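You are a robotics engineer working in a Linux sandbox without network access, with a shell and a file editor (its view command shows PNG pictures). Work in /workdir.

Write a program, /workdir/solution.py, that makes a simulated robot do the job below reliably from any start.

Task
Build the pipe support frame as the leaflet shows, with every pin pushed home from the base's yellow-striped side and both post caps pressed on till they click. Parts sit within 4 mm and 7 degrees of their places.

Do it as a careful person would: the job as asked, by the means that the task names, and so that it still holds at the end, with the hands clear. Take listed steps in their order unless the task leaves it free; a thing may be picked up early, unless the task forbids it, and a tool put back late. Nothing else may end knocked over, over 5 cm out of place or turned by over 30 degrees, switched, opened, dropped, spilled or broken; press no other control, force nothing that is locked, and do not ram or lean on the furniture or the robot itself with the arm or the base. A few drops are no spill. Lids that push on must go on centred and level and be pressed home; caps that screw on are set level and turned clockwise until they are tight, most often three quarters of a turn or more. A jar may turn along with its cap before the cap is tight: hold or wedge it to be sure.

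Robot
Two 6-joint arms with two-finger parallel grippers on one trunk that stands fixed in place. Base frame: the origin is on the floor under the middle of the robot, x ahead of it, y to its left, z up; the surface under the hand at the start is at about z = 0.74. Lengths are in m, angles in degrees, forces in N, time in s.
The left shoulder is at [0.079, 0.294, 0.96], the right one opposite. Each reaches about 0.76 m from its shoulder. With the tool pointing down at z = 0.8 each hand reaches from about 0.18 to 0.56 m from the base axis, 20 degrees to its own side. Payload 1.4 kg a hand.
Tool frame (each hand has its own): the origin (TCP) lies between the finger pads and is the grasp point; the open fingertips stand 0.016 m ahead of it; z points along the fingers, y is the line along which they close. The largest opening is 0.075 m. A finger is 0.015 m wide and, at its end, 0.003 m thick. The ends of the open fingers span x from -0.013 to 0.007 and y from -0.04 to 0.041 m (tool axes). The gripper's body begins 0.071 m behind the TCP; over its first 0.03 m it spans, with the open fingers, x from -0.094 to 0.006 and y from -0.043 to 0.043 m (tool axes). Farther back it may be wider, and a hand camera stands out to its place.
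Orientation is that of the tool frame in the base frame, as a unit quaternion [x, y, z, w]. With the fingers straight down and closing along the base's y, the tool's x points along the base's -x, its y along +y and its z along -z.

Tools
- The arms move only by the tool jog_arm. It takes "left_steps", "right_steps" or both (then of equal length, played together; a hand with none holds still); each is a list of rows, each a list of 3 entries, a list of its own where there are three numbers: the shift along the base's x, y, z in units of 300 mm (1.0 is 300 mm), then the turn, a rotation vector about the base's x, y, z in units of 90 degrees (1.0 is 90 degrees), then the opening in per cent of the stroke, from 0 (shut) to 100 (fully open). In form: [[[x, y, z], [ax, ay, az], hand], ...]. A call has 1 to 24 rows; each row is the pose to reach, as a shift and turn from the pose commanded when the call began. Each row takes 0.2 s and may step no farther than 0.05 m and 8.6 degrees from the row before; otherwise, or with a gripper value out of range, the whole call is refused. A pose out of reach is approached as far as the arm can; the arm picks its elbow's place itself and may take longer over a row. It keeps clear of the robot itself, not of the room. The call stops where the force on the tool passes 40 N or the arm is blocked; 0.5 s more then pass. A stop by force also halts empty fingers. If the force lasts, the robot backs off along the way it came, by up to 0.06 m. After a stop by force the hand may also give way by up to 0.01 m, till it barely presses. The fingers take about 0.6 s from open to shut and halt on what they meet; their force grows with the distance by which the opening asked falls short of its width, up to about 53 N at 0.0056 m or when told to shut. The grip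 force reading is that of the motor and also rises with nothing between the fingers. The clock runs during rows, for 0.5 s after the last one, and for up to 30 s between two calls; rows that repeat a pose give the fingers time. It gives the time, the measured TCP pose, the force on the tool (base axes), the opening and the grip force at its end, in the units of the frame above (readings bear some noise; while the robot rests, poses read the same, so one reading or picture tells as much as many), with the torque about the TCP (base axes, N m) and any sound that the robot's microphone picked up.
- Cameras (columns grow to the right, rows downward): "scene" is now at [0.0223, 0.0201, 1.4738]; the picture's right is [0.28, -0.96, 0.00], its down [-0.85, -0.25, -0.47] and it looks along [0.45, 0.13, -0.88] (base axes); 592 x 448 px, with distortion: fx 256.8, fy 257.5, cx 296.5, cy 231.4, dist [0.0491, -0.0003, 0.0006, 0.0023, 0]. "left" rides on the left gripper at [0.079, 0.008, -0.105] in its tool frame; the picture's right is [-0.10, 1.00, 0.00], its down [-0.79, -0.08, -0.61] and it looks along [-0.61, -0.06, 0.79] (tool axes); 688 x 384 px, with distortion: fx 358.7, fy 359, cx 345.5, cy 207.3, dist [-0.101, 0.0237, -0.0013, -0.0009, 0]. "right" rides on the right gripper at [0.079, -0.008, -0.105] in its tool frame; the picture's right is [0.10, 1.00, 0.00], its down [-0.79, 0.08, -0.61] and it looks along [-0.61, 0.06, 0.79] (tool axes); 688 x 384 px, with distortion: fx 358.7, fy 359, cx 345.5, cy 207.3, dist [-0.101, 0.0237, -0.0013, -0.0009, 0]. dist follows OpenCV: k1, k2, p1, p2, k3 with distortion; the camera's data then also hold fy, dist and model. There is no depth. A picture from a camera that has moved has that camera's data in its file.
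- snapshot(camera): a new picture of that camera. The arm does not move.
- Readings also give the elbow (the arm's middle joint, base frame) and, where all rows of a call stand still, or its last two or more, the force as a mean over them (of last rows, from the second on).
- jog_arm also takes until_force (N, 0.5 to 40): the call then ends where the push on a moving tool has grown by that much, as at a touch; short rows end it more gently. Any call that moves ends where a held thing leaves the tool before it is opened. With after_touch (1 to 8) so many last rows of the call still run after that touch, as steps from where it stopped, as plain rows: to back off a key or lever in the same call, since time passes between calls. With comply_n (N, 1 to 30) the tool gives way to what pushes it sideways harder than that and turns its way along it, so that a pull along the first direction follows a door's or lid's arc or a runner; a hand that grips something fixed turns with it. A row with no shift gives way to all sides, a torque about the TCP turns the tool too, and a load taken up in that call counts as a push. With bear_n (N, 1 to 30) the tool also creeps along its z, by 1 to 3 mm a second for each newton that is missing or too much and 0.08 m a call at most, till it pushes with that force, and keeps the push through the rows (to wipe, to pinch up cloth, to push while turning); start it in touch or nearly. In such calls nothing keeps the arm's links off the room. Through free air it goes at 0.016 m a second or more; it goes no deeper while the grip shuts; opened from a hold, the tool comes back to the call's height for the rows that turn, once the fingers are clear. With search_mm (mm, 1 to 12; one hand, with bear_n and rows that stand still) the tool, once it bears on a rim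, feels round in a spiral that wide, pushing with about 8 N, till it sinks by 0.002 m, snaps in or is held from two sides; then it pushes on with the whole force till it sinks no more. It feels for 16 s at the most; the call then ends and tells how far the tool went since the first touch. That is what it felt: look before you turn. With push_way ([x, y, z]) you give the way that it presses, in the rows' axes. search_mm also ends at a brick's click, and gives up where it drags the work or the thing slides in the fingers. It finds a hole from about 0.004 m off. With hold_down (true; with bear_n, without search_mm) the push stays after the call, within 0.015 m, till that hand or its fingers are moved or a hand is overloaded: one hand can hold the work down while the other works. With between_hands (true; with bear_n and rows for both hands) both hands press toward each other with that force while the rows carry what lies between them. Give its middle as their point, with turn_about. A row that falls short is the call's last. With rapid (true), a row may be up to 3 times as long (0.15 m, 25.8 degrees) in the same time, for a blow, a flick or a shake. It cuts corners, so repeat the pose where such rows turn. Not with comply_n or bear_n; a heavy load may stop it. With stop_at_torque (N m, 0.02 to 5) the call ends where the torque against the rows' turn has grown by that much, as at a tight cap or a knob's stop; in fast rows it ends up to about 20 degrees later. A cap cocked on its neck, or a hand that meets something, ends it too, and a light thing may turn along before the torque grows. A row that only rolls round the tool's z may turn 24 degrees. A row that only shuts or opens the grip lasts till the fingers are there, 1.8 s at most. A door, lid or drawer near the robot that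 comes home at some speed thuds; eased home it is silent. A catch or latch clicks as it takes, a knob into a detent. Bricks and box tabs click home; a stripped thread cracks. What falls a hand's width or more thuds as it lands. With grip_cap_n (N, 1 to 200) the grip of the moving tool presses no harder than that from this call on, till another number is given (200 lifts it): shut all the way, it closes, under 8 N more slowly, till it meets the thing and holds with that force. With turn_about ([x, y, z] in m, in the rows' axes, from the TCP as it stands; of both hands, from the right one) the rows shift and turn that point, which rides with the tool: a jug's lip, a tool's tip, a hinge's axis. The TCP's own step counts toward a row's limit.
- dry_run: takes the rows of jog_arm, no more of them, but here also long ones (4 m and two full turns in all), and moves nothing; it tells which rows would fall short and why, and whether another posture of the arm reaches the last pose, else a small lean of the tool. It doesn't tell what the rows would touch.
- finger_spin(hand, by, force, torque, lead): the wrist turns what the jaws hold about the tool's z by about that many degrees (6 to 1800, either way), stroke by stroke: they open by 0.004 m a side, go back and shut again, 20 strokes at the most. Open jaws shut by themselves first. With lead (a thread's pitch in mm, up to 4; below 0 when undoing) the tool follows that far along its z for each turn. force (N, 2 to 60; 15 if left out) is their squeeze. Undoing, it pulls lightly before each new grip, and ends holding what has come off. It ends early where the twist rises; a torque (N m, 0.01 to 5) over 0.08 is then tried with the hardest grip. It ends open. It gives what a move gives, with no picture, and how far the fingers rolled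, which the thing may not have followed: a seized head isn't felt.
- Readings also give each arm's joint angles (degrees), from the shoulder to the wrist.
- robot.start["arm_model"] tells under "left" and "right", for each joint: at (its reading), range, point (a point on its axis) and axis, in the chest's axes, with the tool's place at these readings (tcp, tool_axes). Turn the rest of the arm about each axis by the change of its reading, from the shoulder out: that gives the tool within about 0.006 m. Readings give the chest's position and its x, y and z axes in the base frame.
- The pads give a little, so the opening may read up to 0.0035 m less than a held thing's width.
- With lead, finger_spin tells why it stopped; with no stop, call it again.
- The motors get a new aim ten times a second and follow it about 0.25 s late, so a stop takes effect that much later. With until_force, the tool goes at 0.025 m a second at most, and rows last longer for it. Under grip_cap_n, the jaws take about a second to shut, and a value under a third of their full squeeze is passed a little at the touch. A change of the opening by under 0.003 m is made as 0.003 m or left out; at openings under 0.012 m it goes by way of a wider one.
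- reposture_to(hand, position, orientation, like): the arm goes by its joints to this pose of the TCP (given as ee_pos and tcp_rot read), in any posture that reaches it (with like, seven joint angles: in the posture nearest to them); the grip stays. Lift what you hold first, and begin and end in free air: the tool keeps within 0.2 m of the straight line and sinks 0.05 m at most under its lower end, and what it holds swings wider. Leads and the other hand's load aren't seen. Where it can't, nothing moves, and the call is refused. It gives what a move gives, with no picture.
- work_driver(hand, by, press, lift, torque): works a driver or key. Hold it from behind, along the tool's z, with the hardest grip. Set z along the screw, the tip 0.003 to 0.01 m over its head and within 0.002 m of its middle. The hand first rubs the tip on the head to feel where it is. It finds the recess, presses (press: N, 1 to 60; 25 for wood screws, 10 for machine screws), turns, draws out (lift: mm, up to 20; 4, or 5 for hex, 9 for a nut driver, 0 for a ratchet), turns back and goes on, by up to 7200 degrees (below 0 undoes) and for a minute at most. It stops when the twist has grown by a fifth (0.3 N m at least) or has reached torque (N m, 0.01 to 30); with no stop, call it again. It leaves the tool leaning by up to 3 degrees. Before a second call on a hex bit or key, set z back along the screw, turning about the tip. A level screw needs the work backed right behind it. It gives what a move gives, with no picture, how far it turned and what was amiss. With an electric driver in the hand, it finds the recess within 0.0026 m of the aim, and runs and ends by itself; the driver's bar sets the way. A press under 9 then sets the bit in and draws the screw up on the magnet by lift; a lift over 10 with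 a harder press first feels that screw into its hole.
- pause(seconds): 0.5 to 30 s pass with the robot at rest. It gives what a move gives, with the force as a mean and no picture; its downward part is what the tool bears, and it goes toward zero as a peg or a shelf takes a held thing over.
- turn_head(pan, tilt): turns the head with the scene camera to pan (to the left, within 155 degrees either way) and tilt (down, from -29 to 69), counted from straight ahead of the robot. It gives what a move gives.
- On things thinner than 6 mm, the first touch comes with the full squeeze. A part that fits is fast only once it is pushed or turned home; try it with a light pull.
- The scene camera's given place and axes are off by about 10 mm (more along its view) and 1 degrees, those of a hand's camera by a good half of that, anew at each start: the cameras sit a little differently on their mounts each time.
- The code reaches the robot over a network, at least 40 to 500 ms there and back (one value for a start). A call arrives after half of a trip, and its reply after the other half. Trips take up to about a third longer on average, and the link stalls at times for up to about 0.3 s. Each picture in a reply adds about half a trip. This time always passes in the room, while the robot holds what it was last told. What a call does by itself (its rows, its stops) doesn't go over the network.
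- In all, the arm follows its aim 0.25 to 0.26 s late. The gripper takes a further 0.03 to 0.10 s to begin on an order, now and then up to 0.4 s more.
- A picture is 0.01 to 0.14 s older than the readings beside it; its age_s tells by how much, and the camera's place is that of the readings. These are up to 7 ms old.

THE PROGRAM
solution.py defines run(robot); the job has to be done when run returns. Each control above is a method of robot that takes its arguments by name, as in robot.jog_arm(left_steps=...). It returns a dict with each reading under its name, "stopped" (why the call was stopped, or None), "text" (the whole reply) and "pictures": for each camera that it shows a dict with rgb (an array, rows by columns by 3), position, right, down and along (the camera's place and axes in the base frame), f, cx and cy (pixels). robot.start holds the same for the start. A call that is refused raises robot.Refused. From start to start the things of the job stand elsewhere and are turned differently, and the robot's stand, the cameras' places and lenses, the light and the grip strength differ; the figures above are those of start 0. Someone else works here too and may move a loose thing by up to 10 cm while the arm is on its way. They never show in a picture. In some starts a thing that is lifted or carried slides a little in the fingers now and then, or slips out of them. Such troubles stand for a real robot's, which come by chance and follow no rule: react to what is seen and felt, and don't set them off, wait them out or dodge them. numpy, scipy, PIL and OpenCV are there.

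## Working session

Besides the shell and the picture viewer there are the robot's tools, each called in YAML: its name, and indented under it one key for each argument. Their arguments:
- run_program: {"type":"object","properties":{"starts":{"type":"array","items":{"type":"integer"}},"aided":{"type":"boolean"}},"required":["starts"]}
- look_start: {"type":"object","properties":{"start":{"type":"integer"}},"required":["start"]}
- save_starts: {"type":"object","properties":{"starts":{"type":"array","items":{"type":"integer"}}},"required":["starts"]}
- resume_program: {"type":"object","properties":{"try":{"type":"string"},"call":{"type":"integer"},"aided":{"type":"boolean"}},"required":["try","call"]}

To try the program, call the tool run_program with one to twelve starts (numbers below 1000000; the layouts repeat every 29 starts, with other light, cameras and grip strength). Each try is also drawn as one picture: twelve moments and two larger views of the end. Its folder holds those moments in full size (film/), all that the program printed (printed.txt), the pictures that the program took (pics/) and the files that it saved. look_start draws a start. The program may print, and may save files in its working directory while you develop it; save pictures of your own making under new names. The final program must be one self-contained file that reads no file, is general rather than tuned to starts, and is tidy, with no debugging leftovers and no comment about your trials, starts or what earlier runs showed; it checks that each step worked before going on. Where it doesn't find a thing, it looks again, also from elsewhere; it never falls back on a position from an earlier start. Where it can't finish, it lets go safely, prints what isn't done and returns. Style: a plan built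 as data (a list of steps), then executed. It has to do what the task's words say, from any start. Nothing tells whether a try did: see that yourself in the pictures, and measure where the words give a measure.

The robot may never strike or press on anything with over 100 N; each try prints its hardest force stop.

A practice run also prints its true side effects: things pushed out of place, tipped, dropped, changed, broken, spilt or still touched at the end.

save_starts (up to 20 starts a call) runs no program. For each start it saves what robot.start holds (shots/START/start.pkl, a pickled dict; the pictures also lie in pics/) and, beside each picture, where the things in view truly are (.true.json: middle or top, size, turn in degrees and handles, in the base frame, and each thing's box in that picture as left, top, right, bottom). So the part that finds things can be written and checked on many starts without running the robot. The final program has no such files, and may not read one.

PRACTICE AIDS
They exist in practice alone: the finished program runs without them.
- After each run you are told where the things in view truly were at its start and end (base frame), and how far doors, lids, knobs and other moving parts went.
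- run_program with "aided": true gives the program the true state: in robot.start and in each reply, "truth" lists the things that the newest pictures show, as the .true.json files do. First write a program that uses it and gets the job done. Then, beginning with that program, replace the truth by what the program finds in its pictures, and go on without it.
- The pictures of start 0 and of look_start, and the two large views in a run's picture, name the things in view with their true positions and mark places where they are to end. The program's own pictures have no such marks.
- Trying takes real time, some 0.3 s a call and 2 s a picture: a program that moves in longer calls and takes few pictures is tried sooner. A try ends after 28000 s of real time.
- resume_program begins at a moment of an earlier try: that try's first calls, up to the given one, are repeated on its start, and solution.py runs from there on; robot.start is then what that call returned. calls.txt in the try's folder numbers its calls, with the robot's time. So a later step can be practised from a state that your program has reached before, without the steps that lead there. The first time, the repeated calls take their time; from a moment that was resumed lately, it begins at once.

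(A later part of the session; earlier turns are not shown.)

run_program:
  starts: [410,411,412,413,414,415,416,417,418,419,420,421]

```text
start 410: the program ran to its end; ended at 1846 s after 1127 calls; force stops 0; side effects: none; picture: runs/052_start410/film.png
truly, at the start (base frame, m): frame base middle [0.453, 0.024, 0.768], turned -125.0 degrees; frame post middle [0.426, 0.203, 0.835], turned 171.0 degrees; frame pin middle [0.388, 0.382, 0.763], turned -90.0 degrees; frame pin middle [0.388, 0.33, 0.763], turned -90.0 degrees; frame pin middle [0.388, 0.278, 0.763], turned -90.0 degrees; frame crossbar middle [0.257, 0.221, 0.755], turned -85.0 degrees; pipe cradle middle [0.586, 0.355, 0.755], turned -30.0 degrees; frame post middle [0.472, -0.158, 0.835], turned 65.0 degrees; frame pin middle [0.388, -0.218, 0.763], turned -90.0 degrees; frame pin middle [0.388, -0.27, 0.763], turned -90.0 degrees; frame pin middle [0.388, -0.322, 0.763], turned -90.0 degrees; frame crossbar middle [0.251, -0.204, 0.755], turned -97.0 degrees; pipe cradle middle [0.469, -0.4, 0.755], turned -113.0 degrees; post cap middle [0.508, 0.359, 0.751], turned -25.0 degrees; post cap middle [0.308, -0.374, 0.751], turned -152.0 degrees; lock bolt middle [0.312, 0.594, 0.772], turned -90.0 degrees
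truly, at the end (base frame, m): frame base middle [0.442, 0.06, 0.768], turned -99.0 degrees; frame post middle [0.457, 0.159, 0.847], turned 171.0 degrees; frame pin middle [0.416, -0.037, 0.782], turned -102.0 degrees; frame pin middle [0.45, 0.16, 0.886], turned -99.0 degrees; frame pin middle [0.42, -0.038, 0.816], turned -98.0 degrees; frame crossbar middle [0.442, 0.06, 0.836], turned -98.0 degrees; pipe cradle middle [0.443, 0.06, 0.924], turned -98.0 degrees; frame post middle [0.427, -0.039, 0.847], turned 81.0 degrees; frame pin middle [0.45, 0.159, 0.816], turned -97.0 degrees; frame pin middle [0.42, -0.038, 0.886], turned -99.0 degrees; frame pin middle [0.445, 0.161, 0.782], turned -96.0 degrees; frame crossbar middle [0.443, 0.06, 0.906], turned -99.0 degrees; pipe cradle middle [0.444, 0.06, 0.854], turned -98.0 degrees; post cap middle [0.457, 0.159, 0.945], turned -8.0 degrees; post cap middle [0.427, -0.039, 0.945], turned -9.0 degrees; lock bolt middle [0.312, 0.594, 0.772], turned -90.0 degrees
[618] cradle on the lower crossbar: a cradle has moved
[1127] The frame is built.
cpu 250 calls 1127

start 411: the program ran to its end; ended at 1552 s after 1134 calls; force stops 0; side effects: none; picture: runs/052_start411/film.png
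truly, at the start (base frame, m): frame base middle [0.371, 0.042, 0.768], turned -88.0 degrees; frame post middle [0.253, -0.049, 0.835], turned 22.0 degrees; frame pin middle [0.338, 0.382, 0.763], turned -90.0 degrees; frame pin middle [0.338, 0.33, 0.763], turned -90.0 degrees; frame pin middle [0.338, 0.278, 0.763], turned -90.0 degrees; frame crossbar middle [0.212, 0.308, 0.755], turned -82.0 degrees; pipe cradle middle [0.484, 0.444, 0.755], turned -131.0 degrees; frame post middle [0.51, -0.057, 0.835], turned -84.0 degrees; frame pin middle [0.338, -0.218, 0.763], turned -90.0 degrees; frame pin middle [0.338, -0.27, 0.763], turned -90.0 degrees; frame pin middle [0.338, -0.322, 0.763], turned -90.0 degrees; frame crossbar middle [0.215, -0.23, 0.755], turned -84.0 degrees; pipe cradle middle [0.605, -0.357, 0.755], turned -59.0 degrees; post cap middle [0.576, 0.376, 0.751], turned 32.0 degrees; post cap middle [0.438, -0.297, 0.751], turned 160.0 degrees; leaflet middle [0.69, 0.105, 0.873], turned -96.0 degrees
truly, at the end (base frame, m): frame base middle [0.442, 0.062, 0.768], turned -98.0 degrees; frame post middle [0.456, 0.161, 0.847], turned -8.0 degrees; frame pin middle [0.448, 0.162, 0.886], turned -100.0 degrees; frame pin middle [0.449, 0.162, 0.816], turned -98.0 degrees; frame pin middle [0.419, -0.036, 0.886], turned -97.0 degrees; frame crossbar middle [0.442, 0.063, 0.906], turned -98.0 degrees; pipe cradle middle [0.443, 0.062, 0.854], turned -98.0 degrees; frame post middle [0.427, -0.037, 0.847], turned -8.0 degrees; frame pin middle [0.443, 0.163, 0.781], turned -98.0 degrees; frame pin middle [0.42, -0.036, 0.816], turned -98.0 degrees; frame pin middle [0.415, -0.035, 0.782], turned -89.0 degrees; frame crossbar middle [0.442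, 0.062, 0.836], turned -98.0 degrees; pipe cradle middle [0.443, 0.063, 0.924], turned 81.0 degrees; post cap middle [0.456, 0.161, 0.945], turned -8.0 degrees; post cap middle [0.427, -0.037, 0.945], turned 82.0 degrees; lock bolt middle [0.262, 0.594, 0.772], turned -90.0 degrees
[1134] The frame is built.
cpu 150 calls 1134

start 412: the program ran to its end; ended at 1378 s after 1014 calls; force stops 0; side effects: none; picture: runs/052_start412/film.png
truly, at the start (base frame, m): frame base middle [0.434, -0.081, 0.768], turned -99.0 degrees; frame post middle [0.547, 0.02, 0.835], turned 37.0 degrees; frame pin middle [0.388, 0.282, 0.763], turned -90.0 degrees; frame pin middle [0.388, 0.23, 0.763], turned -90.0 degrees; frame pin middle [0.388, 0.178, 0.763], turned -90.0 degrees; frame crossbar middle [0.248, 0.097, 0.755], turned -99.0 degrees; pipe cradle middle [0.544, 0.277, 0.755], turned 2.0 degrees; frame post middle [0.554, -0.187, 0.835], turned 140.0 degrees; frame pin middle [0.388, -0.318, 0.763], turned -90.0 degrees; frame pin middle [0.388, -0.37, 0.763], turned -90.0 degrees; frame pin middle [0.388, -0.422, 0.763], turned -90.0 degrees; frame crossbar middle [0.264, -0.356, 0.755], turned -74.0 degrees; pipe cradle middle [0.443, -0.494, 0.755], turned 2.0 degrees; post cap middle [0.607, 0.156, 0.751], turned 178.0 degrees; post cap middle [0.607, -0.358, 0.751], turned -89.0 degrees
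truly, at the end (base frame, m): frame base middle [0.439, -0.099, 0.768], turned -82.0 degrees; frame post middle [0.425, 0.001, 0.847], turned 8.0 degrees; frame pin middle [0.417, 0.0, 0.886], turned -85.0 degrees; frame pin middle [0.445, -0.199, 0.886], turned -83.0 degrees; frame pin middle [0.417, 0.0, 0.816], turned -82.0 degrees; frame crossbar middle [0.439, -0.099, 0.906], turned 98.0 degrees; pipe cradle middle [0.44, -0.099, 0.924], turned -82.0 degrees; frame post middle [0.452, -0.197, 0.847], turned -172.0 degrees; frame pin middle [0.412, -0.001, 0.781], turned -82.0 degrees; frame pin middle [0.44, -0.199, 0.782], turned -81.0 degrees; frame pin middle [0.445, -0.198, 0.816], turned -83.0 degrees; frame crossbar middle [0.439, -0.099, 0.836], turned -82.0 degrees; pipe cradle middle [0.44, -0.1, 0.854], turned 98.0 degrees; post cap middle [0.425, 0.001, 0.945], turned 98.0 degrees; post cap middle [0.452, -0.197, 0.945], turned -83.0 degrees; lock bolt middle [0.312, 0.494, 0.772], turned -90.0 degrees
[1014] The frame is built.
cpu 113 calls 1014

start 413: the program ran to its end; ended at 1671 s after 1120 calls; force stops 0; side effects: none; picture: runs/052_start413/film.png
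truly, at the start (base frame, m): frame base middle [0.504, 0.014, 0.768], turned 134.0 degrees; frame post middle [0.519, 0.473, 0.835], turned 145.0 degrees; frame pin middle [0.438, 0.332, 0.763], turned -90.0 degrees; frame pin middle [0.438, 0.28, 0.763], turned -90.0 degrees; frame pin middle [0.438, 0.228, 0.763], turned -90.0 degrees; frame crossbar middle [0.286, 0.287, 0.755], turned -92.0 degrees; pipe cradle middle [0.62, 0.375, 0.755], turned 131.0 degrees; frame post middle [0.577, -0.342, 0.835], turned 106.0 degrees; frame pin middle [0.438, -0.268, 0.763], turned -90.0 degrees; frame pin middle [0.438, -0.32, 0.763], turned -90.0 degrees; frame pin middle [0.438, -0.372, 0.763], turned -90.0 degrees; frame crossbar middle [0.405, -0.177, 0.755], turned 179.0 degrees; pipe cradle middle [0.537, -0.431, 0.755], turned 56.0 degrees; post cap middle [0.407, 0.429, 0.751], turned 152.0 degrees; post cap middle [0.594, -0.177, 0.751], turned -49.0 degrees
truly, at the end (base frame, m): frame base middle [0.44, -0.045, 0.768], turned -82.0 degrees; frame post middle [0.427, 0.054, 0.847], turned 8.0 degrees; frame pin middle [0.446, -0.145, 0.886], turned -82.0 degrees; frame pin middle [0.419, 0.053, 0.886], turned -82.0 degrees; frame pin middle [0.445, -0.145, 0.816], turned -81.0 degrees; frame crossbar middle [0.44, -0.045, 0.906], turned -83.0 degrees; pipe cradle middle [0.44, -0.045, 0.924], turned -82.0 degrees; frame post middle [0.453, -0.144, 0.847], turned 97.0 degrees; frame pin middle [0.414, 0.053, 0.782], turned -81.0 degrees; frame pin middle [0.44, -0.146, 0.782], turned -74.0 degrees; frame pin middle [0.419, 0.054, 0.816], turned -84.0 degrees; frame crossbar middle [0.44, -0.045, 0.836], turned 97.0 degrees; pipe cradle middle [0.441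, -0.046, 0.854], turned 97.0 degrees; post cap middle [0.427, 0.054, 0.945], turned -172.0 degrees; post cap middle [0.453, -0.144, 0.945], turned 97.0 degrees; lock bolt middle [0.362, 0.544, 0.772], turned -90.0 degrees
[1120] The frame is built.
cpu 128 calls 1120

start 414: the program ran to its end; ended at 1511 s after 1021 calls; force stops 0; side effects: none; picture: runs/052_start414/film.png
truly, at the start (base frame, m): frame base middle [0.357, -0.011, 0.768], turned -107.0 degrees; frame post middle [0.629, 0.226, 0.835], turned -159.0 degrees; frame pin middle [0.338, 0.332, 0.763], turned -90.0 degrees; frame pin middle [0.338, 0.28, 0.763], turned -90.0 degrees; frame pin middle [0.338, 0.228, 0.763], turned -90.0 degrees; frame crossbar middle [0.22, 0.295, 0.755], turned -79.0 degrees; pipe cradle middle [0.426, 0.465, 0.755], turned -161.0 degrees; frame post middle [0.582, -0.376, 0.835], turned 105.0 degrees; frame pin middle [0.338, -0.268, 0.763], turned -90.0 degrees; frame pin middle [0.338, -0.32, 0.763], turned -90.0 degrees; frame pin middle [0.338, -0.372, 0.763], turned -90.0 degrees; frame crossbar middle [0.218, -0.312, 0.755], turned -79.0 degrees; pipe cradle middle [0.481, -0.419, 0.755], turned -145.0 degrees; post cap middle [0.317, 0.396, 0.751], turned -83.0 degrees; post cap middle [0.46, -0.336, 0.751], turned 93.0 degrees; leaflet middle [0.633, -0.121, 0.873], turned -89.0 degrees
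truly, at the end (base frame, m): frame base middle [0.444, -0.052, 0.768], turned -83.0 degrees; frame post middle [0.432, 0.047, 0.847], turned 96.0 degrees; frame pin middle [0.42, 0.046, 0.782], turned -93.0 degrees; frame pin middle [0.425, 0.046, 0.816], turned -85.0 degrees; frame pin middle [0.425, 0.046, 0.886], turned -85.0 degrees; frame crossbar middle [0.444, -0.053, 0.906], turned -84.0 degrees; pipe cradle middle [0.444, -0.052, 0.924], turned 97.0 degrees; frame post middle [0.455, -0.152, 0.847], turned 97.0 degrees; frame pin middle [0.447, -0.153, 0.886], turned -81.0 degrees; frame pin middle [0.442, -0.153, 0.782], turned -76.0 degrees; frame pin middle [0.447, -0.152, 0.816], turned -83.0 degrees; frame crossbar middle [0.444, -0.052, 0.836], turned 96.0 degrees; pipe cradle middle [0.444, -0.051, 0.854], turned -84.0 degrees; post cap middle [0.432, 0.047, 0.945], turned -174.0 degrees; post cap middle [0.455, -0.152, 0.945], turned 97.0 degrees; lock bolt middle [0.262, 0.544, 0.772], turned -90.0 degrees
[767] cradle on the upper crossbar: a cradle isn't where it was
[1021] The frame is built.
cpu 156 calls 1021

start 415: the program ran to its end; ended at 1923 s after 1521 calls; force stops 6, the hardest at 44 N; side effects: none; picture: runs/052_start415/film.png
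truly, at the start (base frame, m): frame base middle [0.349, 0.084, 0.768], turned -15.0 degrees; frame post middle [0.432, 0.416, 0.835], turned -177.0 degrees; frame pin middle [0.338, 0.382, 0.763], turned -90.0 degrees; frame pin middle [0.338, 0.33, 0.763], turned -90.0 degrees; frame pin middle [0.338, 0.278, 0.763], turned -90.0 degrees; frame crossbar middle [0.234, 0.312, 0.755], turned -90.0 degrees; pipe cradle middle [0.492, 0.427, 0.755], turned -114.0 degrees; frame post middle [0.643, -0.368, 0.835], turned 165.0 degrees; frame pin middle [0.338, -0.218, 0.763], turned -90.0 degrees; frame pin middle [0.338, -0.27, 0.763], turned -90.0 degrees; frame pin middle [0.338, -0.322, 0.763], turned -90.0 degrees; frame crossbar middle [0.212, -0.254, 0.755], turned -84.0 degrees; pipe cradle middle [0.451, -0.297, 0.755], turned 18.0 degrees; post cap middle [0.541, 0.246, 0.751], turned 113.0 degrees; post cap middle [0.31, -0.065, 0.751], turned -167.0 degrees; leaflet middle [0.643, -0.01, 0.873], turned -87.0 degrees
truly, at the end (base frame, m): frame base middle [0.442, 0.053, 0.768], turned -96.0 degrees; frame post middle [0.454, 0.152, 0.847], turned 173.0 degrees; frame pin middle [0.424, -0.045, 0.887], turned -96.0 degrees; frame pin middle [0.445, 0.153, 0.887], turned -106.0 degrees; frame pin middle [0.445, 0.153, 0.816], turned -97.0 degrees; frame crossbar middle [0.443, 0.053, 0.836], turned 84.0 degrees; pipe cradle middle [0.443, 0.054, 0.854], turned -96.0 degrees; frame post middle [0.432, -0.046, 0.847], turned 174.0 degrees; frame pin middle [0.418, -0.044, 0.782], turned -96.0 degrees; frame pin middle [0.425, -0.045, 0.816], turned -96.0 degrees; frame pin middle [0.439, 0.154, 0.781], turned -96.0 degrees; frame crossbar middle [0.273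, 0.102, 0.755], turned 90.0 degrees; pipe cradle middle [0.451, -0.297, 0.755], turned 18.0 degrees; post cap middle [0.541, 0.246, 0.751], turned 113.0 degrees; post cap middle [0.303, -0.069, 0.751], turned -164.0 degrees; lock bolt middle [0.262, 0.594, 0.772], turned -90.0 degrees
[231] right post: stopped in row 10 (right hand): the held thing left the to
[932] upper crossbar: stopped in row 8 (right hand): the force on the tool p
[935] upper crossbar: stopped in row 2 (right hand): the force on the tool p
[937] upper crossbar: stopped in row 3 (right hand): the force on the tool p
[1521] Not done: upper crossbar; cradle on the upper crossbar; cap o
cpu 167 calls 1521

start 416: the program ran to its end; ended at 1467 s after 1128 calls; force stops 0; side effects: none; picture: runs/052_start416/film.png
truly, at the start (base frame, m): frame base middle [0.389, -0.067, 0.768], turned 31.0 degrees; frame post middle [0.634, 0.18, 0.799], turned -11.0 degrees; frame pin middle [0.388, 0.282, 0.763], turned -90.0 degrees; frame pin middle [0.388, 0.23, 0.763], turned -90.0 degrees; frame pin middle [0.388, 0.178, 0.763], turned -90.0 degrees; frame crossbar middle [0.277, 0.231, 0.755], turned -94.0 degrees; pipe cradle middle [0.586, 0.326, 0.755], turned 13.0 degrees; frame post middle [0.363, -0.248, 0.835], turned -86.0 degrees; frame pin middle [0.388, -0.318, 0.763], turned -90.0 degrees; frame pin middle [0.388, -0.37, 0.763], turned -90.0 degrees; frame pin middle [0.388, -0.422, 0.763], turned -90.0 degrees; frame crossbar middle [0.237, -0.378, 0.755], turned -87.0 degrees; pipe cradle middle [0.351, -0.482, 0.755], turned -135.0 degrees; post cap middle [0.588, 0.42, 0.751], turned -31.0 degrees; post cap middle [0.625, -0.465, 0.751], turned -134.0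 degrees; lock bolt middle [0.312, 0.494, 0.772], turned -90.0 degrees
truly, at the end (base frame, m): frame base middle [0.446, -0.091, 0.768], turned -81.0 degrees; frame post middle [0.462, -0.19, 0.847], turned -81.0 degrees; frame pin middle [0.454, -0.192, 0.886], turned -81.0 degrees; frame pin middle [0.424, 0.007, 0.886], turned -81.0 degrees; frame pin middle [0.419, 0.005, 0.782], turned -83.0 degrees; frame crossbar middle [0.447, -0.091, 0.906], turned -81.0 degrees; pipe cradle middle [0.448, -0.091, 0.924], turned -81.0 degrees; frame post middle [0.431, 0.008, 0.847], turned 99.0 degrees; frame pin middle [0.424, 0.007, 0.816], turned -81.0 degrees; frame pin middle [0.448, -0.192, 0.781], turned -79.0 degrees; frame pin middle [0.454, -0.191, 0.816], turned -81.0 degrees; frame crossbar middle [0.447, -0.092, 0.836], turned 99.0 degrees; pipe cradle middle [0.447, -0.092, 0.854], turned -81.0 degrees; post cap middle [0.462, -0.19, 0.945], turned -81.0 degrees; post cap middle [0.431, 0.008, 0.945], turned -81.0 degrees; lock bolt middle [0.312, 0.494, 0.772], turned -90.0 degrees
[1128] The frame is built.
cpu 133 calls 1128

start 417: the program ran to its end; ended at 1770 s after 1042 calls; force stops 0; side effects: none; picture: runs/052_start417/film.png
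truly, at the start (base frame, m): frame base middle [0.514, 0.089, 0.768], turned 88.0 degrees; frame post middle [0.65, 0.326, 0.835], turned 115.0 degrees; frame pin middle [0.388, 0.382, 0.763], turned -90.0 degrees; frame pin middle [0.388, 0.33, 0.763], turned -90.0 degrees; frame pin middle [0.388, 0.278, 0.763], turned -90.0 degrees; frame crossbar middle [0.288, 0.311, 0.755], turned -91.0 degrees; pipe cradle middle [0.526, 0.358, 0.755], turned 103.0 degrees; frame post middle [0.489, -0.094, 0.835], turned 81.0 degrees; frame pin middle [0.388, -0.218, 0.763], turned -90.0 degrees; frame pin middle [0.388, -0.27, 0.763], turned -90.0 degrees; frame pin middle [0.388, -0.322, 0.763], turned -90.0 degrees; frame crossbar middle [0.286, -0.176, 0.755], turned -100.0 degrees; pipe cradle middle [0.676, -0.333, 0.755], turned 97.0 degrees; post cap middle [0.315, 0.489, 0.751], turned 106.0 degrees; post cap middle [0.427, -0.126, 0.751], turned 171.0 degrees; lock bolt middle [0.312, 0.594, 0.772], turned -90.0 degrees
truly, at the end (base frame, m): frame base middle [0.446, 0.049, 0.768], turned -99.0 degrees; frame post middle [0.461, 0.148, 0.847], turned 81.0 degrees; frame pin middle [0.423, -0.048, 0.886], turned -99.0 degrees; frame pin middle [0.454, 0.149, 0.886], turned -98.0 degrees; frame pin middle [0.448, 0.15, 0.781], turned -100.0 degrees; frame crossbar middle [0.446, 0.049, 0.836], turned -99.0 degrees; pipe cradle middle [0.446, 0.049, 0.854], turned 81.0 degrees; frame post middle [0.431, -0.049, 0.847], turned 81.0 degrees; frame pin middle [0.424, -0.049, 0.816], turned -99.0 degrees; frame pin middle [0.418, -0.047, 0.782], turned -98.0 degrees; frame pin middle [0.454, 0.15, 0.816], turned -99.0 degrees; frame crossbar middle [0.446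, 0.049, 0.906], turned -99.0 degrees; pipe cradle middle [0.447, 0.049, 0.924], turned -99.0 degrees; post cap middle [0.461, 0.148, 0.945], turned -99.0 degrees; post cap middle [0.431, -0.049, 0.945], turned 171.0 degrees; lock bolt middle [0.312, 0.594, 0.772], turned -90.0 degrees
[597] cradle on the lower crossbar: a cradle isn't where it was
[936] cap on the right post: a cap has moved
[1042] The frame is built.
cpu 162 calls 1042

start 418: the program ran to its end; ended at 1656 s after 1105 calls; force stops 1, the hardest at 40 N; side effects: none; picture: runs/052_start418/film.png
truly, at the start (base frame, m): frame base middle [0.395, -0.001, 0.768], turned 102.0 degrees; frame post middle [0.431, 0.385, 0.835], turned -130.0 degrees; frame pin middle [0.338, 0.332, 0.763], turned -90.0 degrees; frame pin middle [0.338, 0.28, 0.763], turned -90.0 degrees; frame pin middle [0.338, 0.228, 0.763], turned -90.0 degrees; frame crossbar middle [0.241, 0.226, 0.755], turned -80.0 degrees; pipe cradle middle [0.52, 0.295, 0.755], turned 40.0 degrees; frame post middle [0.517, -0.005, 0.835], turned 98.0 degrees; frame pin middle [0.338, -0.268, 0.763], turned -90.0 degrees; frame pin middle [0.338, -0.32, 0.763], turned -90.0 degrees; frame pin middle [0.338, -0.372, 0.763], turned -90.0 degrees; frame crossbar middle [0.217, -0.324, 0.755], turned -86.0 degrees; pipe cradle middle [0.622, -0.215, 0.755], turned -18.0 degrees; post cap middle [0.517, 0.166, 0.751], turned 61.0 degrees; post cap middle [0.586, -0.356, 0.751], turned -52.0 degrees; leaflet middle [0.684, 0.049, 0.873], turned -95.0 degrees
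truly, at the end (base frame, m): frame base middle [0.409, -0.043, 0.768], turned -87.0 degrees; frame post middle [0.414, -0.143, 0.847], turned 93.0 degrees; frame pin middle [0.392, 0.057, 0.782], turned -95.0 degrees; frame pin middle [0.397, 0.057, 0.886], turned -88.0 degrees; frame pin middle [0.397, 0.057, 0.816], turned -88.0 degrees; frame crossbar middle [0.41, -0.043, 0.906], turned -87.0 degrees; pipe cradle middle [0.411, -0.043, 0.854], turned 92.0 degrees; frame post middle [0.405, 0.057, 0.847], turned 93.0 degrees; frame pin middle [0.407, -0.142, 0.886], turned -87.0 degrees; frame pin middle [0.401, -0.144, 0.781], turned -78.0 degrees; frame pin middle [0.406, -0.143, 0.816], turned -86.0 degrees; frame crossbar middle [0.41, -0.043, 0.836], turned -87.0 degrees; pipe cradle middle [0.411, -0.042, 0.924], turned 92.0 degrees; post cap middle [0.405, 0.057, 0.945], turned 3.0 degrees; post cap middle [0.414, -0.143, 0.945], turned 3.0 degrees; lock bolt middle [0.262, 0.544, 0.772], turned -90.0 degrees
[151] set the base: row 1 steps farther than a row can; nothing moved
[1104] The frame is built.
cpu 138 calls 1104

start 419: the program ran to its end; ended at 1477 s after 1018 calls; force stops 0; side effects: none; picture: runs/052_start419/film.png
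truly, at the start (base frame, m): frame base middle [0.44, 0.103, 0.768], turned -94.0 degrees; frame post middle [0.55, 0.198, 0.835], turned -130.0 degrees; frame pin middle [0.388, 0.432, 0.763], turned -90.0 degrees; frame pin middle [0.388, 0.38, 0.763], turned -90.0 degrees; frame pin middle [0.388, 0.328, 0.763], turned -90.0 degrees; frame crossbar middle [0.281, 0.329, 0.755], turned -85.0 degrees; pipe cradle middle [0.595, 0.472, 0.755], turned 144.0 degrees; frame post middle [0.545, -0.301, 0.835], turned -105.0 degrees; frame pin middle [0.388, -0.168, 0.763], turned -90.0 degrees; frame pin middle [0.388, -0.22, 0.763], turned -90.0 degrees; frame pin middle [0.388, -0.272, 0.763], turned -90.0 degrees; frame crossbar middle [0.27, -0.235, 0.755], turned -96.0 degrees; pipe cradle middle [0.634, -0.29, 0.755], turned 135.0 degrees; post cap middle [0.352, 0.554, 0.751], turned 169.0 degrees; post cap middle [0.529, -0.075, 0.751], turned -96.0 degrees; leaflet middle [0.713, 0.198, 0.873], turned -87.0 degrees
truly, at the end (base frame, m): frame base middle [0.44, 0.103, 0.768], turned -94.0 degrees; frame post middle [0.448, 0.203, 0.847], turned -94.0 degrees; frame pin middle [0.425, 0.004, 0.816], turned -95.0 degrees; frame pin middle [0.435, 0.204, 0.782], turned -95.0 degrees; frame pin middle [0.44, 0.203, 0.816], turned -95.0 degrees; frame crossbar middle [0.44, 0.104, 0.836], turned 86.0 degrees; pipe cradle middle [0.441, 0.102, 0.924], turned 86.0 degrees; frame post middle [0.432, 0.003, 0.847], turned -95.0 degrees; frame pin middle [0.42, 0.004, 0.782], turned -95.0 degrees; frame pin middle [0.441, 0.204, 0.886], turned -94.0 degrees; frame pin middle [0.425, 0.003, 0.886], turned -93.0 degrees; frame crossbar middle [0.44, 0.102,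 0.906], turned -94.0 degrees; pipe cradle middle [0.441, 0.104, 0.854], turned -94.0 degrees; post cap middle [0.448, 0.203, 0.945], turned 86.0 degrees; post cap middle [0.432, 0.003, 0.945], turned -95.0 degrees; lock bolt middle [0.312, 0.644, 0.772], turned -90.0 degrees
[1018] The frame is built.
cpu 166 calls 1018

start 420: the program ran to its end; ended at 1401 s after 1000 calls; force stops 0; side effects: none; picture: runs/052_start420/film.png
truly, at the start (base frame, m): frame base middle [0.573, -0.053, 0.768], turned -98.0 degrees; frame post middle [0.672, 0.25, 0.835], turned -106.0 degrees; frame pin middle [0.488, 0.282, 0.763], turned -90.0 degrees; frame pin middle [0.488, 0.23, 0.763], turned -90.0 degrees; frame pin middle [0.488, 0.178, 0.763], turned -90.0 degrees; frame crossbar middle [0.343, 0.107, 0.755], turned -96.0 degrees; pipe cradle middle [0.381, 0.358, 0.755], turned -9.0 degrees; frame post middle [0.405, -0.109, 0.835], turned 67.0 degrees; frame pin middle [0.488, -0.318, 0.763], turned -90.0 degrees; frame pin middle [0.488, -0.37, 0.763], turned -90.0 degrees; frame pin middle [0.488, -0.422, 0.763], turned -90.0 degrees; frame crossbar middle [0.381, -0.378, 0.755], turned -81.0 degrees; pipe cradle middle [0.434, -0.216, 0.755], turned -168.0 degrees; post cap middle [0.574, 0.213, 0.751], turned -150.0 degrees; post cap middle [0.577, -0.241, 0.751], turned 59.0 degrees; lock bolt middle [0.412, 0.494, 0.772], turned -90.0 degrees
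truly, at the end (base frame, m): frame base middle [0.449, -0.097, 0.768], turned -82.0 degrees; frame post middle [0.462, -0.196, 0.847], turned -173.0 degrees; frame pin middle [0.455, -0.198, 0.886], turned -80.0 degrees; frame pin middle [0.428, 0.001, 0.886], turned -81.0 degrees; frame pin middle [0.428, 0.002, 0.816], turned -83.0 degrees; frame crossbar middle [0.449, -0.098, 0.906], turned 98.0 degrees; pipe cradle middle [0.45, -0.098, 0.924], turned -82.0 degrees; frame post middle [0.435, 0.002, 0.847], turned -82.0 degrees; frame pin middle [0.455, -0.197, 0.816], turned -81.0 degrees; frame pin middle [0.45, -0.198, 0.782], turned -80.0 degrees; frame pin middle [0.423, 0.001, 0.782], turned -80.0 degrees; frame crossbar middle [0.449, -0.097, 0.836], turned -82.0 degrees; pipe cradle middle [0.45, -0.097, 0.854], turned 98.0 degrees; post cap middle [0.435, 0.002, 0.945], turned -172.0 degrees; post cap middle [0.462, -0.196, 0.945], turned 7.0 degrees; lock bolt middle [0.412, 0.494, 0.772], turned -90.0 degrees
[730] upper crossbar: the bar sits badly in the fingers
[1000] The frame is built.
cpu 142 calls 1000

start 421: the program ran to its end; ended at 1844 s after 1420 calls; force stops 0; side effects: none; picture: runs/052_start421/film.png
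truly, at the start (base frame, m): frame base middle [0.379, -0.108, 0.768], turned -92.0 degrees; frame post middle [0.379, 0.313, 0.761], turned 61.0 degrees; frame pin middle [0.306, 0.282, 0.758], turned -93.0 degrees; frame pin middle [0.338, 0.23, 0.763], turned -90.0 degrees; frame pin middle [0.338, 0.178, 0.763], turned -90.0 degrees; frame crossbar middle [0.213, 0.248, 0.755], turned -79.0 degrees; pipe cradle middle [0.627, 0.232, 0.755], turned 138.0 degrees; frame post middle [0.631, -0.363, 0.835], turned 179.0 degrees; frame pin middle [0.338, -0.318, 0.763], turned -90.0 degrees; frame pin middle [0.338, -0.37, 0.763], turned -90.0 degrees; frame pin middle [0.338, -0.422, 0.763], turned -90.0 degrees; frame crossbar middle [0.229, -0.254, 0.755], turned -88.0 degrees; pipe cradle middle [0.234, -0.494, 0.755], turned -105.0 degrees; post cap middle [0.587, 0.358, 0.751], turned -99.0 degrees; post cap middle [0.481, -0.48, 0.751], turned 150.0 degrees; leaflet middle [0.672, -0.07, 0.873], turned -89.0 degrees
truly, at the end (base frame, m): frame base middle [0.432, -0.1, 0.768], turned -81.0 degrees; frame post middle [0.447, -0.199, 0.847], turned 99.0 degrees; frame pin middle [0.44, -0.201, 0.886], turned -81.0 degrees; frame pin middle [0.41, -0.002, 0.886], turned -81.0 degrees; frame pin middle [0.41, -0.003, 0.816], turned -81.0 degrees; frame crossbar middle [0.433, -0.1, 0.906], turned -81.0 degrees; pipe cradle middle [0.434, -0.1, 0.924], turned 98.0 degrees; frame post middle [0.417, -0.001, 0.847], turned -171.0 degrees; frame pin middle [0.44, -0.201, 0.816], turned -80.0 degrees; frame pin middle [0.405, -0.004, 0.782], turned -79.0 degrees; frame pin middle [0.434, -0.201, 0.782], turned -79.0 degrees; frame crossbar middle [0.433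, -0.1, 0.836], turned 99.0 degrees; pipe cradle middle [0.433, -0.1, 0.854], turned -81.0 degrees; post cap middle [0.447, -0.199, 0.945], turned 9.0 degrees; post cap middle [0.417, -0.001, 0.945], turned 9.0 degrees; lock bolt middle [0.262, 0.494, 0.772], turned -90.0 degrees
[444] right post: the post doesn't go in
[1031] upper crossbar: a bar isn't where it was
[1420] The frame is built.
cpu 169 calls 1420
```

```bash
cd /workdir; tools/n 052_start415 880 1060 | grep -v "search" | cut -c1-170 | head -70
```

```text
[880]   probe -> short 0.6 side [-0.8  0.8  0. ]
[884] take right bar cost 1.9 hold 15 [-15.   0.  18.] lean 32 twin 0 cant 0 way 2
[884] travel right [0.33, -0.401, 0.813]
[893]   pinch right 30.0
[896] travel right [0.442, 0.045, 0.977]
[905]   doubts_at_mouth -> [1.04 1.29]
[905] travel left [0.408, 0.209, 1.029]
[908]   doubts_at_mouth -> [0.98 1.03]
[908] travel left [0.396, 0.192, 1.03]
[930]   probe -> short 12.1 side [ 2.   0.5 -0. ]
[931] !! ['stopped in row 8 (right hand): the force on the tool passed its limit at 40 N (the readings are from after the stop); the commanded pose is now the measured on
[932] PRINT fit the upper crossbar: stopped in row 8 (right hand): the force on the tool passed its limit at 40 N (the readings are from after the stop); the commanded po
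[932] travel left [0.16, 0.5, 1.0]
[933] set_down bar [0.27, 0.1, 0.74]
[933] travel right [0.27, 0.081, 0.782]
[934] !! ['stopped in row 2 (right hand): the force on the tool passed its limit at 42 N (the readings are from after the stop); the commanded pose is now the measured on
[935] PRINT fit the upper crossbar: stopped in row 2 (right hand): the force on the tool passed its limit at 42 N (the readings are from after the stop); the commanded po
[935] set_down bar [0.27, 0.1, 0.74]
[935] travel right [0.27, 0.081, 0.782]
[936] !! ['stopped in row 3 (right hand): the force on the tool passed its limit at 44 N (the readings are from after the stop); the commanded pose is now the measured on
[937] PRINT fit the upper crossbar: stopped in row 3 (right hand): the force on the tool passed its limit at 44 N (the readings are from after the stop); the commanded po
[937] set_down bar [0.27, 0.1, 0.74]
[937] travel right [0.27, 0.081, 0.782]
[938] !! ['stopped in row 3 (right hand): the force on the tool passed its limit at 40 N (the readings are from after the stop); the commanded pose is now the measured on
[939] PRINT fit the upper crossbar: stopped in row 3 (right hand): the force on the tool passed its limit at 40 N (the readings are from after the stop); the commanded po
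[939] set_down bar [0.27, 0.1, 0.74]
[939] travel right [0.27, 0.081, 0.782]
[940] !! ['stopped in row 3 (right hand): the force on the tool passed its limit at 40 N (the readings are from after the stop); the commanded pose is now the measured on
[941] PRINT fit the upper crossbar: stopped in row 3 (right hand): the force on the tool passed its limit at 40 N (the readings are from after the stop); the commanded po
[941] set_down bar [0.27, 0.1, 0.74]
[941] travel right [0.27, 0.081, 0.782]
[942] !! ['stopped in row 3 (right hand): the force on the tool passed its limit at 40 N (the readings are from after the stop); the commanded pose is now the measured on
[943] PRINT fit the upper crossbar: stopped in row 3 (right hand): the force on the tool passed its limit at 40 N (the readings are from after the stop); the commanded po
[943] set_down bar [0.27, 0.1, 0.74]
[943] travel right [0.27, 0.081, 0.782]
[952]   probe -> short 3.8 side [ 0.8  0.1 -0. ]
[956] travel right [0.16, -0.5, 1.0]
[963] mount ======== upper crossbar
[963] take left bar cost 1.4 hold 21 [-30.   0.  18.] lean 16 twin 2 cant 0 way 0
[963] travel left [0.27, 0.116, 0.812]
[977]   pinch left 30.0
[980] travel left [0.442, 0.033, 0.978]
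[987]   doubts_at_mouth -> [0.7  0.71]
[995]   probe -> short 51.4 side [-1.4 -0.3  0. ]
[1000]   doubts_at_mouth -> [1.14 1.15]
[1012]   probe -> short 51.7 side [-0.9  0.7  0. ]
[1017]   doubts_at_mouth -> [1.43 1.45]
[1025]   probe -> short 51.8 side [-0.5  0.4  0. ]
[1030]   doubts_at_mouth -> [1.68 1.7 ]
[1046]   probe -> short 51.4 side [-0.7 -0.8  0. ]
[1050]   doubts_at_mouth -> [1.89 1.89]
[1058]   probe -> short 51.1 side [-1.4 -0.1  0. ]
```

```bash
cd /workdir; tools/n 052_start415 1060 1521 | grep -E "probe|PRINT|MOVED|take" | cut -c1-100 | awk 'NR%2==1' | head -20; tools/n 052_start415 896 990 all | grep "fit " | cut -c1-110 | head -60; cat tools/jl.py; tools/py tools/jl.py 052_start415 right 908 944
```

```text
[1072]   probe -> short 52.1 side [-0.6  0.6  0. ]
[1118]   probe -> short 50.7 side [-0.9  0.5  0. ]
[1157]   probe -> short 51.5 side [ 0.8 -0.6 -0. ]
[1189]   probe -> short 51.6 side [-2.4 -1.1  0. ]
[1224]   probe -> short 51.6 side [-1.5  0.3  0. ]
[1239]   probe -> short -0.2 side [ 0.  -0.7  0. ]
[1281]   probe -> short 52.5 side [-1.9 -0.   0. ]
[1314]   probe -> short 51.5 side [-1.9 -1.   0. ]
[1346]   probe -> short 51.7 side [-0.5  0.6  0. ]
[1384]   probe -> short 51.7 side [-1.3  0.5  0. ]
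[1411]   probe -> short 51.5 side [-0.2  0.   0. ]
[1449]   probe -> short 52.0 side [-1.   0.6  0. ]
[1480]   probe -> short 50.1 side [-1.4 -0.   0. ]
[1498] PRINT fit the upper crossbar: the bar doesn't go in
[1521] PRINT Not done: fit the upper crossbar; fit the cradle on the upper crossbar; fit the cap on 
[896]    fit 896 right bar held n188 sup 0.85 sur 0.3 fr 3.0 [ 0.1  0.2  0.1 -0.1 -0.1  0.3]
[902]    fit 902 right bar held n195 sup 0.44 sur 4.9 fr 0.7 [-0.2  0.3 -0.1 -0.1  0.7 -0.1]
[905]    fit 905 right bar held n193 sup 0.51 sur 21.6 fr 0.9 [-0.3  0.  -2.2  0.1  1.6 -0.2]
[908]    fit 907 left base  n81 sup 0.65 sur 3.3 fr 0.2 [-1.   2.2  0.2  0.1  0.1  0.1]
[908]    fit 907 left post  n166 sup 0.65 sur 7.1 fr 0.0 [ 1.1  0.8 -0.1  0.1  0.3 -0.1]
[908]    fit 907 left post  n181 sup 0.80 sur 1.3 fr 0.0 [-0.1 -0.2 -0.2 -0.2 -0.  -0. ]
[908]    fit 907 left bar held n308 sup 0.80 sur 58.8 fr 0.4 [-0.6  0.7 -5.9  0.1  3.6 -0.2]
[908]    fit 908 right bar held n187 sup 0.49 sur 16.5 fr 1.1 [-1.2  0.  -2.1  0.1  1.5 -0.2]
[911]    fit 910 left base  n59 sup 0.64 sur 3.9 fr 0.0 [-1.7  1.4 -0.1  0.1  0.1  0.2]
[911]    fit 910 left post  n114 sup 0.68 sur 4.6 fr 0.0 [ 0.8  0.1 -0.4  0.1  0.2 -0.1]
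[911]    fit 910 left post  n181 sup 0.80 sur 2.0 fr 0.0 [-0.4 -0.2  0.1 -0.2  0.   0. ]
[911]    fit 910 left bar held n332 sup 0.32 sur 2.6 fr 0.5 [-0.6 -0.1 -0.4  0.2  0.7 -0.3]
[911]    fit 911 right bar held n192 sup 0.50 sur 13.7 fr 1.2 [-0.6 -0.  -2.2  0.   1.6 -0.2]
[932] PRINT fit the upper crossbar: stopped in row 8 (right hand): the force on the tool passed its limit at 4
[935] PRINT fit the upper crossbar: stopped in row 2 (right hand): the force on the tool passed its limit at 4
[937] PRINT fit the upper crossbar: stopped in row 3 (right hand): the force on the tool passed its limit at 4
[939] PRINT fit the upper crossbar: stopped in row 3 (right hand): the force on the tool passed its limit at 4
[941] PRINT fit the upper crossbar: stopped in row 3 (right hand): the force on the tool passed its limit at 4
[943] PRINT fit the upper crossbar: stopped in row 3 (right hand): the force on the tool passed its limit at 4
[947]    fit 947 right bar held n183 sup 0.49 sur 5.7 fr 1.4 [-0.   0.  -0.9 -0.  -1.2 -0.1]
[956]    fit 956 right bar  n239 sup 0.77 sur 2.2 fr 3.1 [ 0.7  0.6  0.4  0.1 -0.2 -0.2]
[968]    fit 968 left bar  n157 sup 0.74 sur 3.1 fr 1.9 [ 1.7  1.9  0.3  0.1 -0.1 -0.3]
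[971]    fit 971 left bar  n121 sup 0.75 sur 3.0 fr 0.4 [ 0.9 -0.5  0.   0.  -0.1  0.1]
[980]    fit 980 left bar held n81 sup 0.84 sur 0.9 fr 1.2 [ 0.6 -0.3 -0.5 -0.2  0.4 -0.2]
[984]    fit 984 left base  n51 sup 0.78 sur 7.9 fr 0.2 [-0.  -2.7  0.4 -0.2 -0.   0.3]
[984]    fit 984 left bar held n81 sup 0.85 sur 1.3 fr 0.0 [ 0.4  0.   0.6  0.  -0.2  0.1]
[987]    fit 987 left base  n34 sup 0.71 sur 1.4 fr 0.0 [-0.1 -0.6  0.  -0.   0.   0.2]
[987]    fit 987 left bar held n87 sup 0.88 sur 0.3 fr 0.0 [0.1 0.  0.1 0.  0.1 0. ]
from rl import *
np.set_printoptions(precision=3)
import sys
L=load(sys.argv[1])['calls']; a=sys.argv[2]
for i in range(int(sys.argv[3]),int(sys.argv[4])):
    n,k,r=L[i]
    if a+'_ee_pos' in r and n!='snapshot':
        s=k.get(a+'_steps')
        print(i+1,n,len(s) if s else '',r[a+'_ee_pos'],'J',r[a+'_joint angles'],'F',r[a+'_wrist_force'],'w',round(r[a+'_width']*1000),(r['stopped'] or '')[:20],[ (x[:30],str(v)[:150]) for x,v in r.items() if 'reach' in x or 'heard' in x], 'last', np.round(np.array(s[-1][0])*.3,3).tolist() if s else '')
909 jog_arm  [0.4469, 0.0487, 0.9766] J [38.4, 45.1, 0.0, 44.4, 66.2, 68.8, -41.6] F [3.5, 3.5, -3.5] w 30  [] last 
912 jog_arm 1 [0.449, 0.0491, 0.981] J [38.2, 45.6, 0.0, 42.7, 67.1, 68.5, -41.4] F [5.1, 4.2, -1.7] w 30  [] last [0.002, -0.0, 0.001]
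913 jog_arm 2 [0.4491, 0.0484, 0.9732] J [38.0, 45.8, 0.0, 43.9, 66.3, 68.1, -41.6] F [12.6, 9.2, -0.6] w 30  [] last [-0.0, -0.001, -0.006]
914 jog_arm 1 [0.4493, 0.0485, 0.9734] J [38.0, 46.0, 0.0, 43.6, 66.5, 68.1, -41.6] F [-3.7, -2.5, -7.2] w 30  [] last [-0.0, 0.0, -0.0]
915 jog_arm 1 [0.4477, 0.0492, 0.971] J [38.2, 44.3, 0.0, 47.2, 63.9, 68.2, -41.7] F [10.9, 8.0, -1.6] w 30  [] last [-0.0, 0.0, -0.003]
916 jog_arm 2 [0.4495, 0.0473, 0.978] J [37.9, 45.7, 0.0, 43.1, 67.0, 68.0, -42.0] F [-11.2, -6.1, -9.3] w 30  [] last [0.001, -0.001, 0.007]
917 jog_arm 1 [0.4493, 0.0483, 0.9749] J [38.0, 45.7, 0.0, 43.7, 66.5, 68.0, -42.0] F [-9.2, -6.3, -9.1] w 30  [] last [-0.001, 0.001, -0.003]
918 jog_arm 1 [0.4488, 0.0484, 0.9714] J [38.0, 45.1, 0.0, 45.7, 65.0, 68.1, -41.7] F [6.3, 4.7, -3.3] w 30  [] last [-0.0, 0.0, -0.002]
919 jog_arm 1 [0.4488, 0.0484, 0.9713] J [38.0, 45.1, 0.0, 45.7, 65.0, 68.1, -41.7] F [6.2, 4.7, -1.8] w 30  [] last [0.0, 0.0, -0.001]
920 jog_arm 1 [0.449, 0.0492, 0.9694] J [38.1, 45.1, 0.0, 46.1, 64.5, 68.1, -41.7] F [5.2, 4.7, -2.8] w 30  [] last [0.0, 0.0, -0.002]
921 jog_arm 1 [0.4498, 0.0493, 0.9678] J [38.0, 44.6, 0.0, 47.4, 63.4, 68.1, -41.7] F [0.3, 1.3, -3.3] w 30  [] last [-0.0, 0.0, -0.003]
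922 jog_arm 1 [0.449, 0.049, 0.9653] J [38.1, 44.3, 0.0, 48.5, 62.6, 68.2, -41.7] F [4.3, 3.5, -3.3] w 30  [] last [-0.0, 0.0, -0.003]
923 jog_arm 1 [0.4491, 0.0492, 0.9625] J [38.1, 44.3, 0.0, 49.3, 62.0, 68.2, -41.7] F [6.3, 5.7, -2.2] w 30  [] last [-0.0, 0.0, -0.003]
924 jog_arm 1 [0.449, 0.0496, 0.9595] J [38.2, 44.2, 0.0, 50.1, 61.3, 68.2, -41.6] F [5.5, 4.1, -2.9] w 30  [] last [-0.0, 0.0, -0.003]
925 jog_arm 2 [0.4487, 0.0507, 0.9537] J [38.2, 44.0, 0.0, 51.8, 59.7, 68.2, -41.5] F [5.7, 4.8, -3.2] w 30  [] last [-0.0, 0.0, -0.007]
926 jog_arm 2 [0.4483, 0.0503, 0.9467] J [38.2, 43.4, 0.0, 54.4, 57.6, 68.2, -41.5] F [5.1, 4.2, -3.2] w 30  [] last [-0.0, 0.0, -0.007]
927 jog_arm 2 [0.4477, 0.0515, 0.9399] J [38.4, 43.1, 0.0, 56.5, 55.7, 68.2, -41.4] F [12.2, 7.7, -1.2] w 30  [] last [-0.0, 0.0, -0.007]
928 jog_arm 2 [0.4485, 0.0506, 0.9334] J [38.2, 43.2, 0.0, 57.8, 54.4, 68.2, -41.4] F [2.5, 2.2, -3.8] w 30  [] last [-0.0, 0.0, -0.007]
929 jog_arm 2 [0.4487, 0.0528, 0.9281] J [38.3, 43.1, 0.0, 59.2, 52.6, 67.7, -41.4] F [5.7, 3.9, -0.8] w 30  [] last [-0.0, 0.0, -0.007]
930 jog_arm 1 [0.448, 0.051, 0.9298] J [38.2, 43.1, 0.0, 58.9, 53.4, 67.9, -41.4] F [-7.9, -5.9, -8.7] w 30  [] last [0.0, -0.0, 0.004]
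931 jog_arm 9 [0.447, 0.0493, 0.9414] J [38.7, 47.1, 0.0, 48.3, 63.3, 69.3, -42.9] F [9.8, 6.7, -1.2] w 30 stopped in row 8 (ri [] last [0.0, -0.001, 0.052]
932 pause  [0.4468, 0.0493, 0.9414] J [38.7, 47.1, 0.0, 48.3, 63.3, 69.3, -42.9] F [8.6, 7.8, -3.4] w 30  [] last 
933 jog_arm  [0.4467, 0.0493, 0.9414] J [38.7, 47.0, 0.0, 48.3, 63.2, 69.3, -42.8] F [6.9, 3.9, -4.2] w 30  [] last 
934 jog_arm 2 [0.4458, 0.0425, 0.9382] J [38.6, 49.2, 0.0, 44.5, 67.6, 70.6, -43.5] F [11.5, 8.1, -2.9] w 30 stopped in row 2 (ri [] last [0.001, 0.0, 0.039]
935 pause  [0.4455, 0.0424, 0.9382] J [38.6, 49.2, 0.0, 44.5, 67.6, 70.6, -43.4] F [11.8, 9.1, -3.8] w 30  [] last 
936 jog_arm 7 [0.4399, 0.0429, 0.9407] J [40.9, 48.4, 0.0, 44.9, 68.3, 76.2, -43.1] F [3.7, 2.3, -8.1] w 30 stopped in row 3 (ri [] last [-0.025, 0.009, 0.189]
937 pause  [0.4399, 0.0428, 0.9406] J [40.9, 48.4, 0.0, 44.9, 68.3, 76.2, -43.1] F [4.5, 4.0, -8.9] w 30  [] last 
938 jog_arm 5 [0.4401, 0.0422, 0.9414] J [41.0, 46.9, 0.0, 47.6, 66.3, 76.7, -43.3] F [-5.1, -3.2, -10.9] w 30 stopped in row 3 (ri [] last [-0.017, -0.011, 0.142]
939 pause  [0.44, 0.0422, 0.9411] J [41.0, 46.9, 0.0, 47.6, 66.3, 76.7, -43.2] F [-0.4, 0.5, -9.9] w 30  [] last 
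940 jog_arm 5 [0.4398, 0.0424, 0.9414] J [41.1, 45.6, 0.0, 50.0, 64.4, 77.0, -43.1] F [-2.8, -1.9, -10.0] w 30 stopped in row 3 (ri [] last [-0.017, -0.01, 0.142]
941 pause  [0.4396, 0.042, 0.941] J [41.1, 45.5, 0.0, 50.3, 64.2, 77.0, -43.1] F [-2.5, -1.1, -10.0] w 30  [] last 
942 jog_arm 5 [0.4398, 0.0421, 0.9412] J [41.2, 45.6, 0.0, 50.1, 64.4, 77.2, -43.1] F [-3.9, -3.1, -11.7] w 30 stopped in row 3 (ri [] last [-0.017, -0.01, 0.142]
943 pause  [0.4396, 0.0422, 0.9411] J [41.2, 45.6, 0.0, 50.1, 64.3, 77.2, -43.0] F [1.1, 1.6, -7.2] w 30  [] last 
944 jog_arm 9 [0.3942, 0.1324, 1.129] J [47.9, 30.5, 0.0, 46.2, 51.3, 66.1, -40.0] F [-3.2, -3.5, -10.1] w 30  [] last [-0.042, 0.098, 0.2]
```

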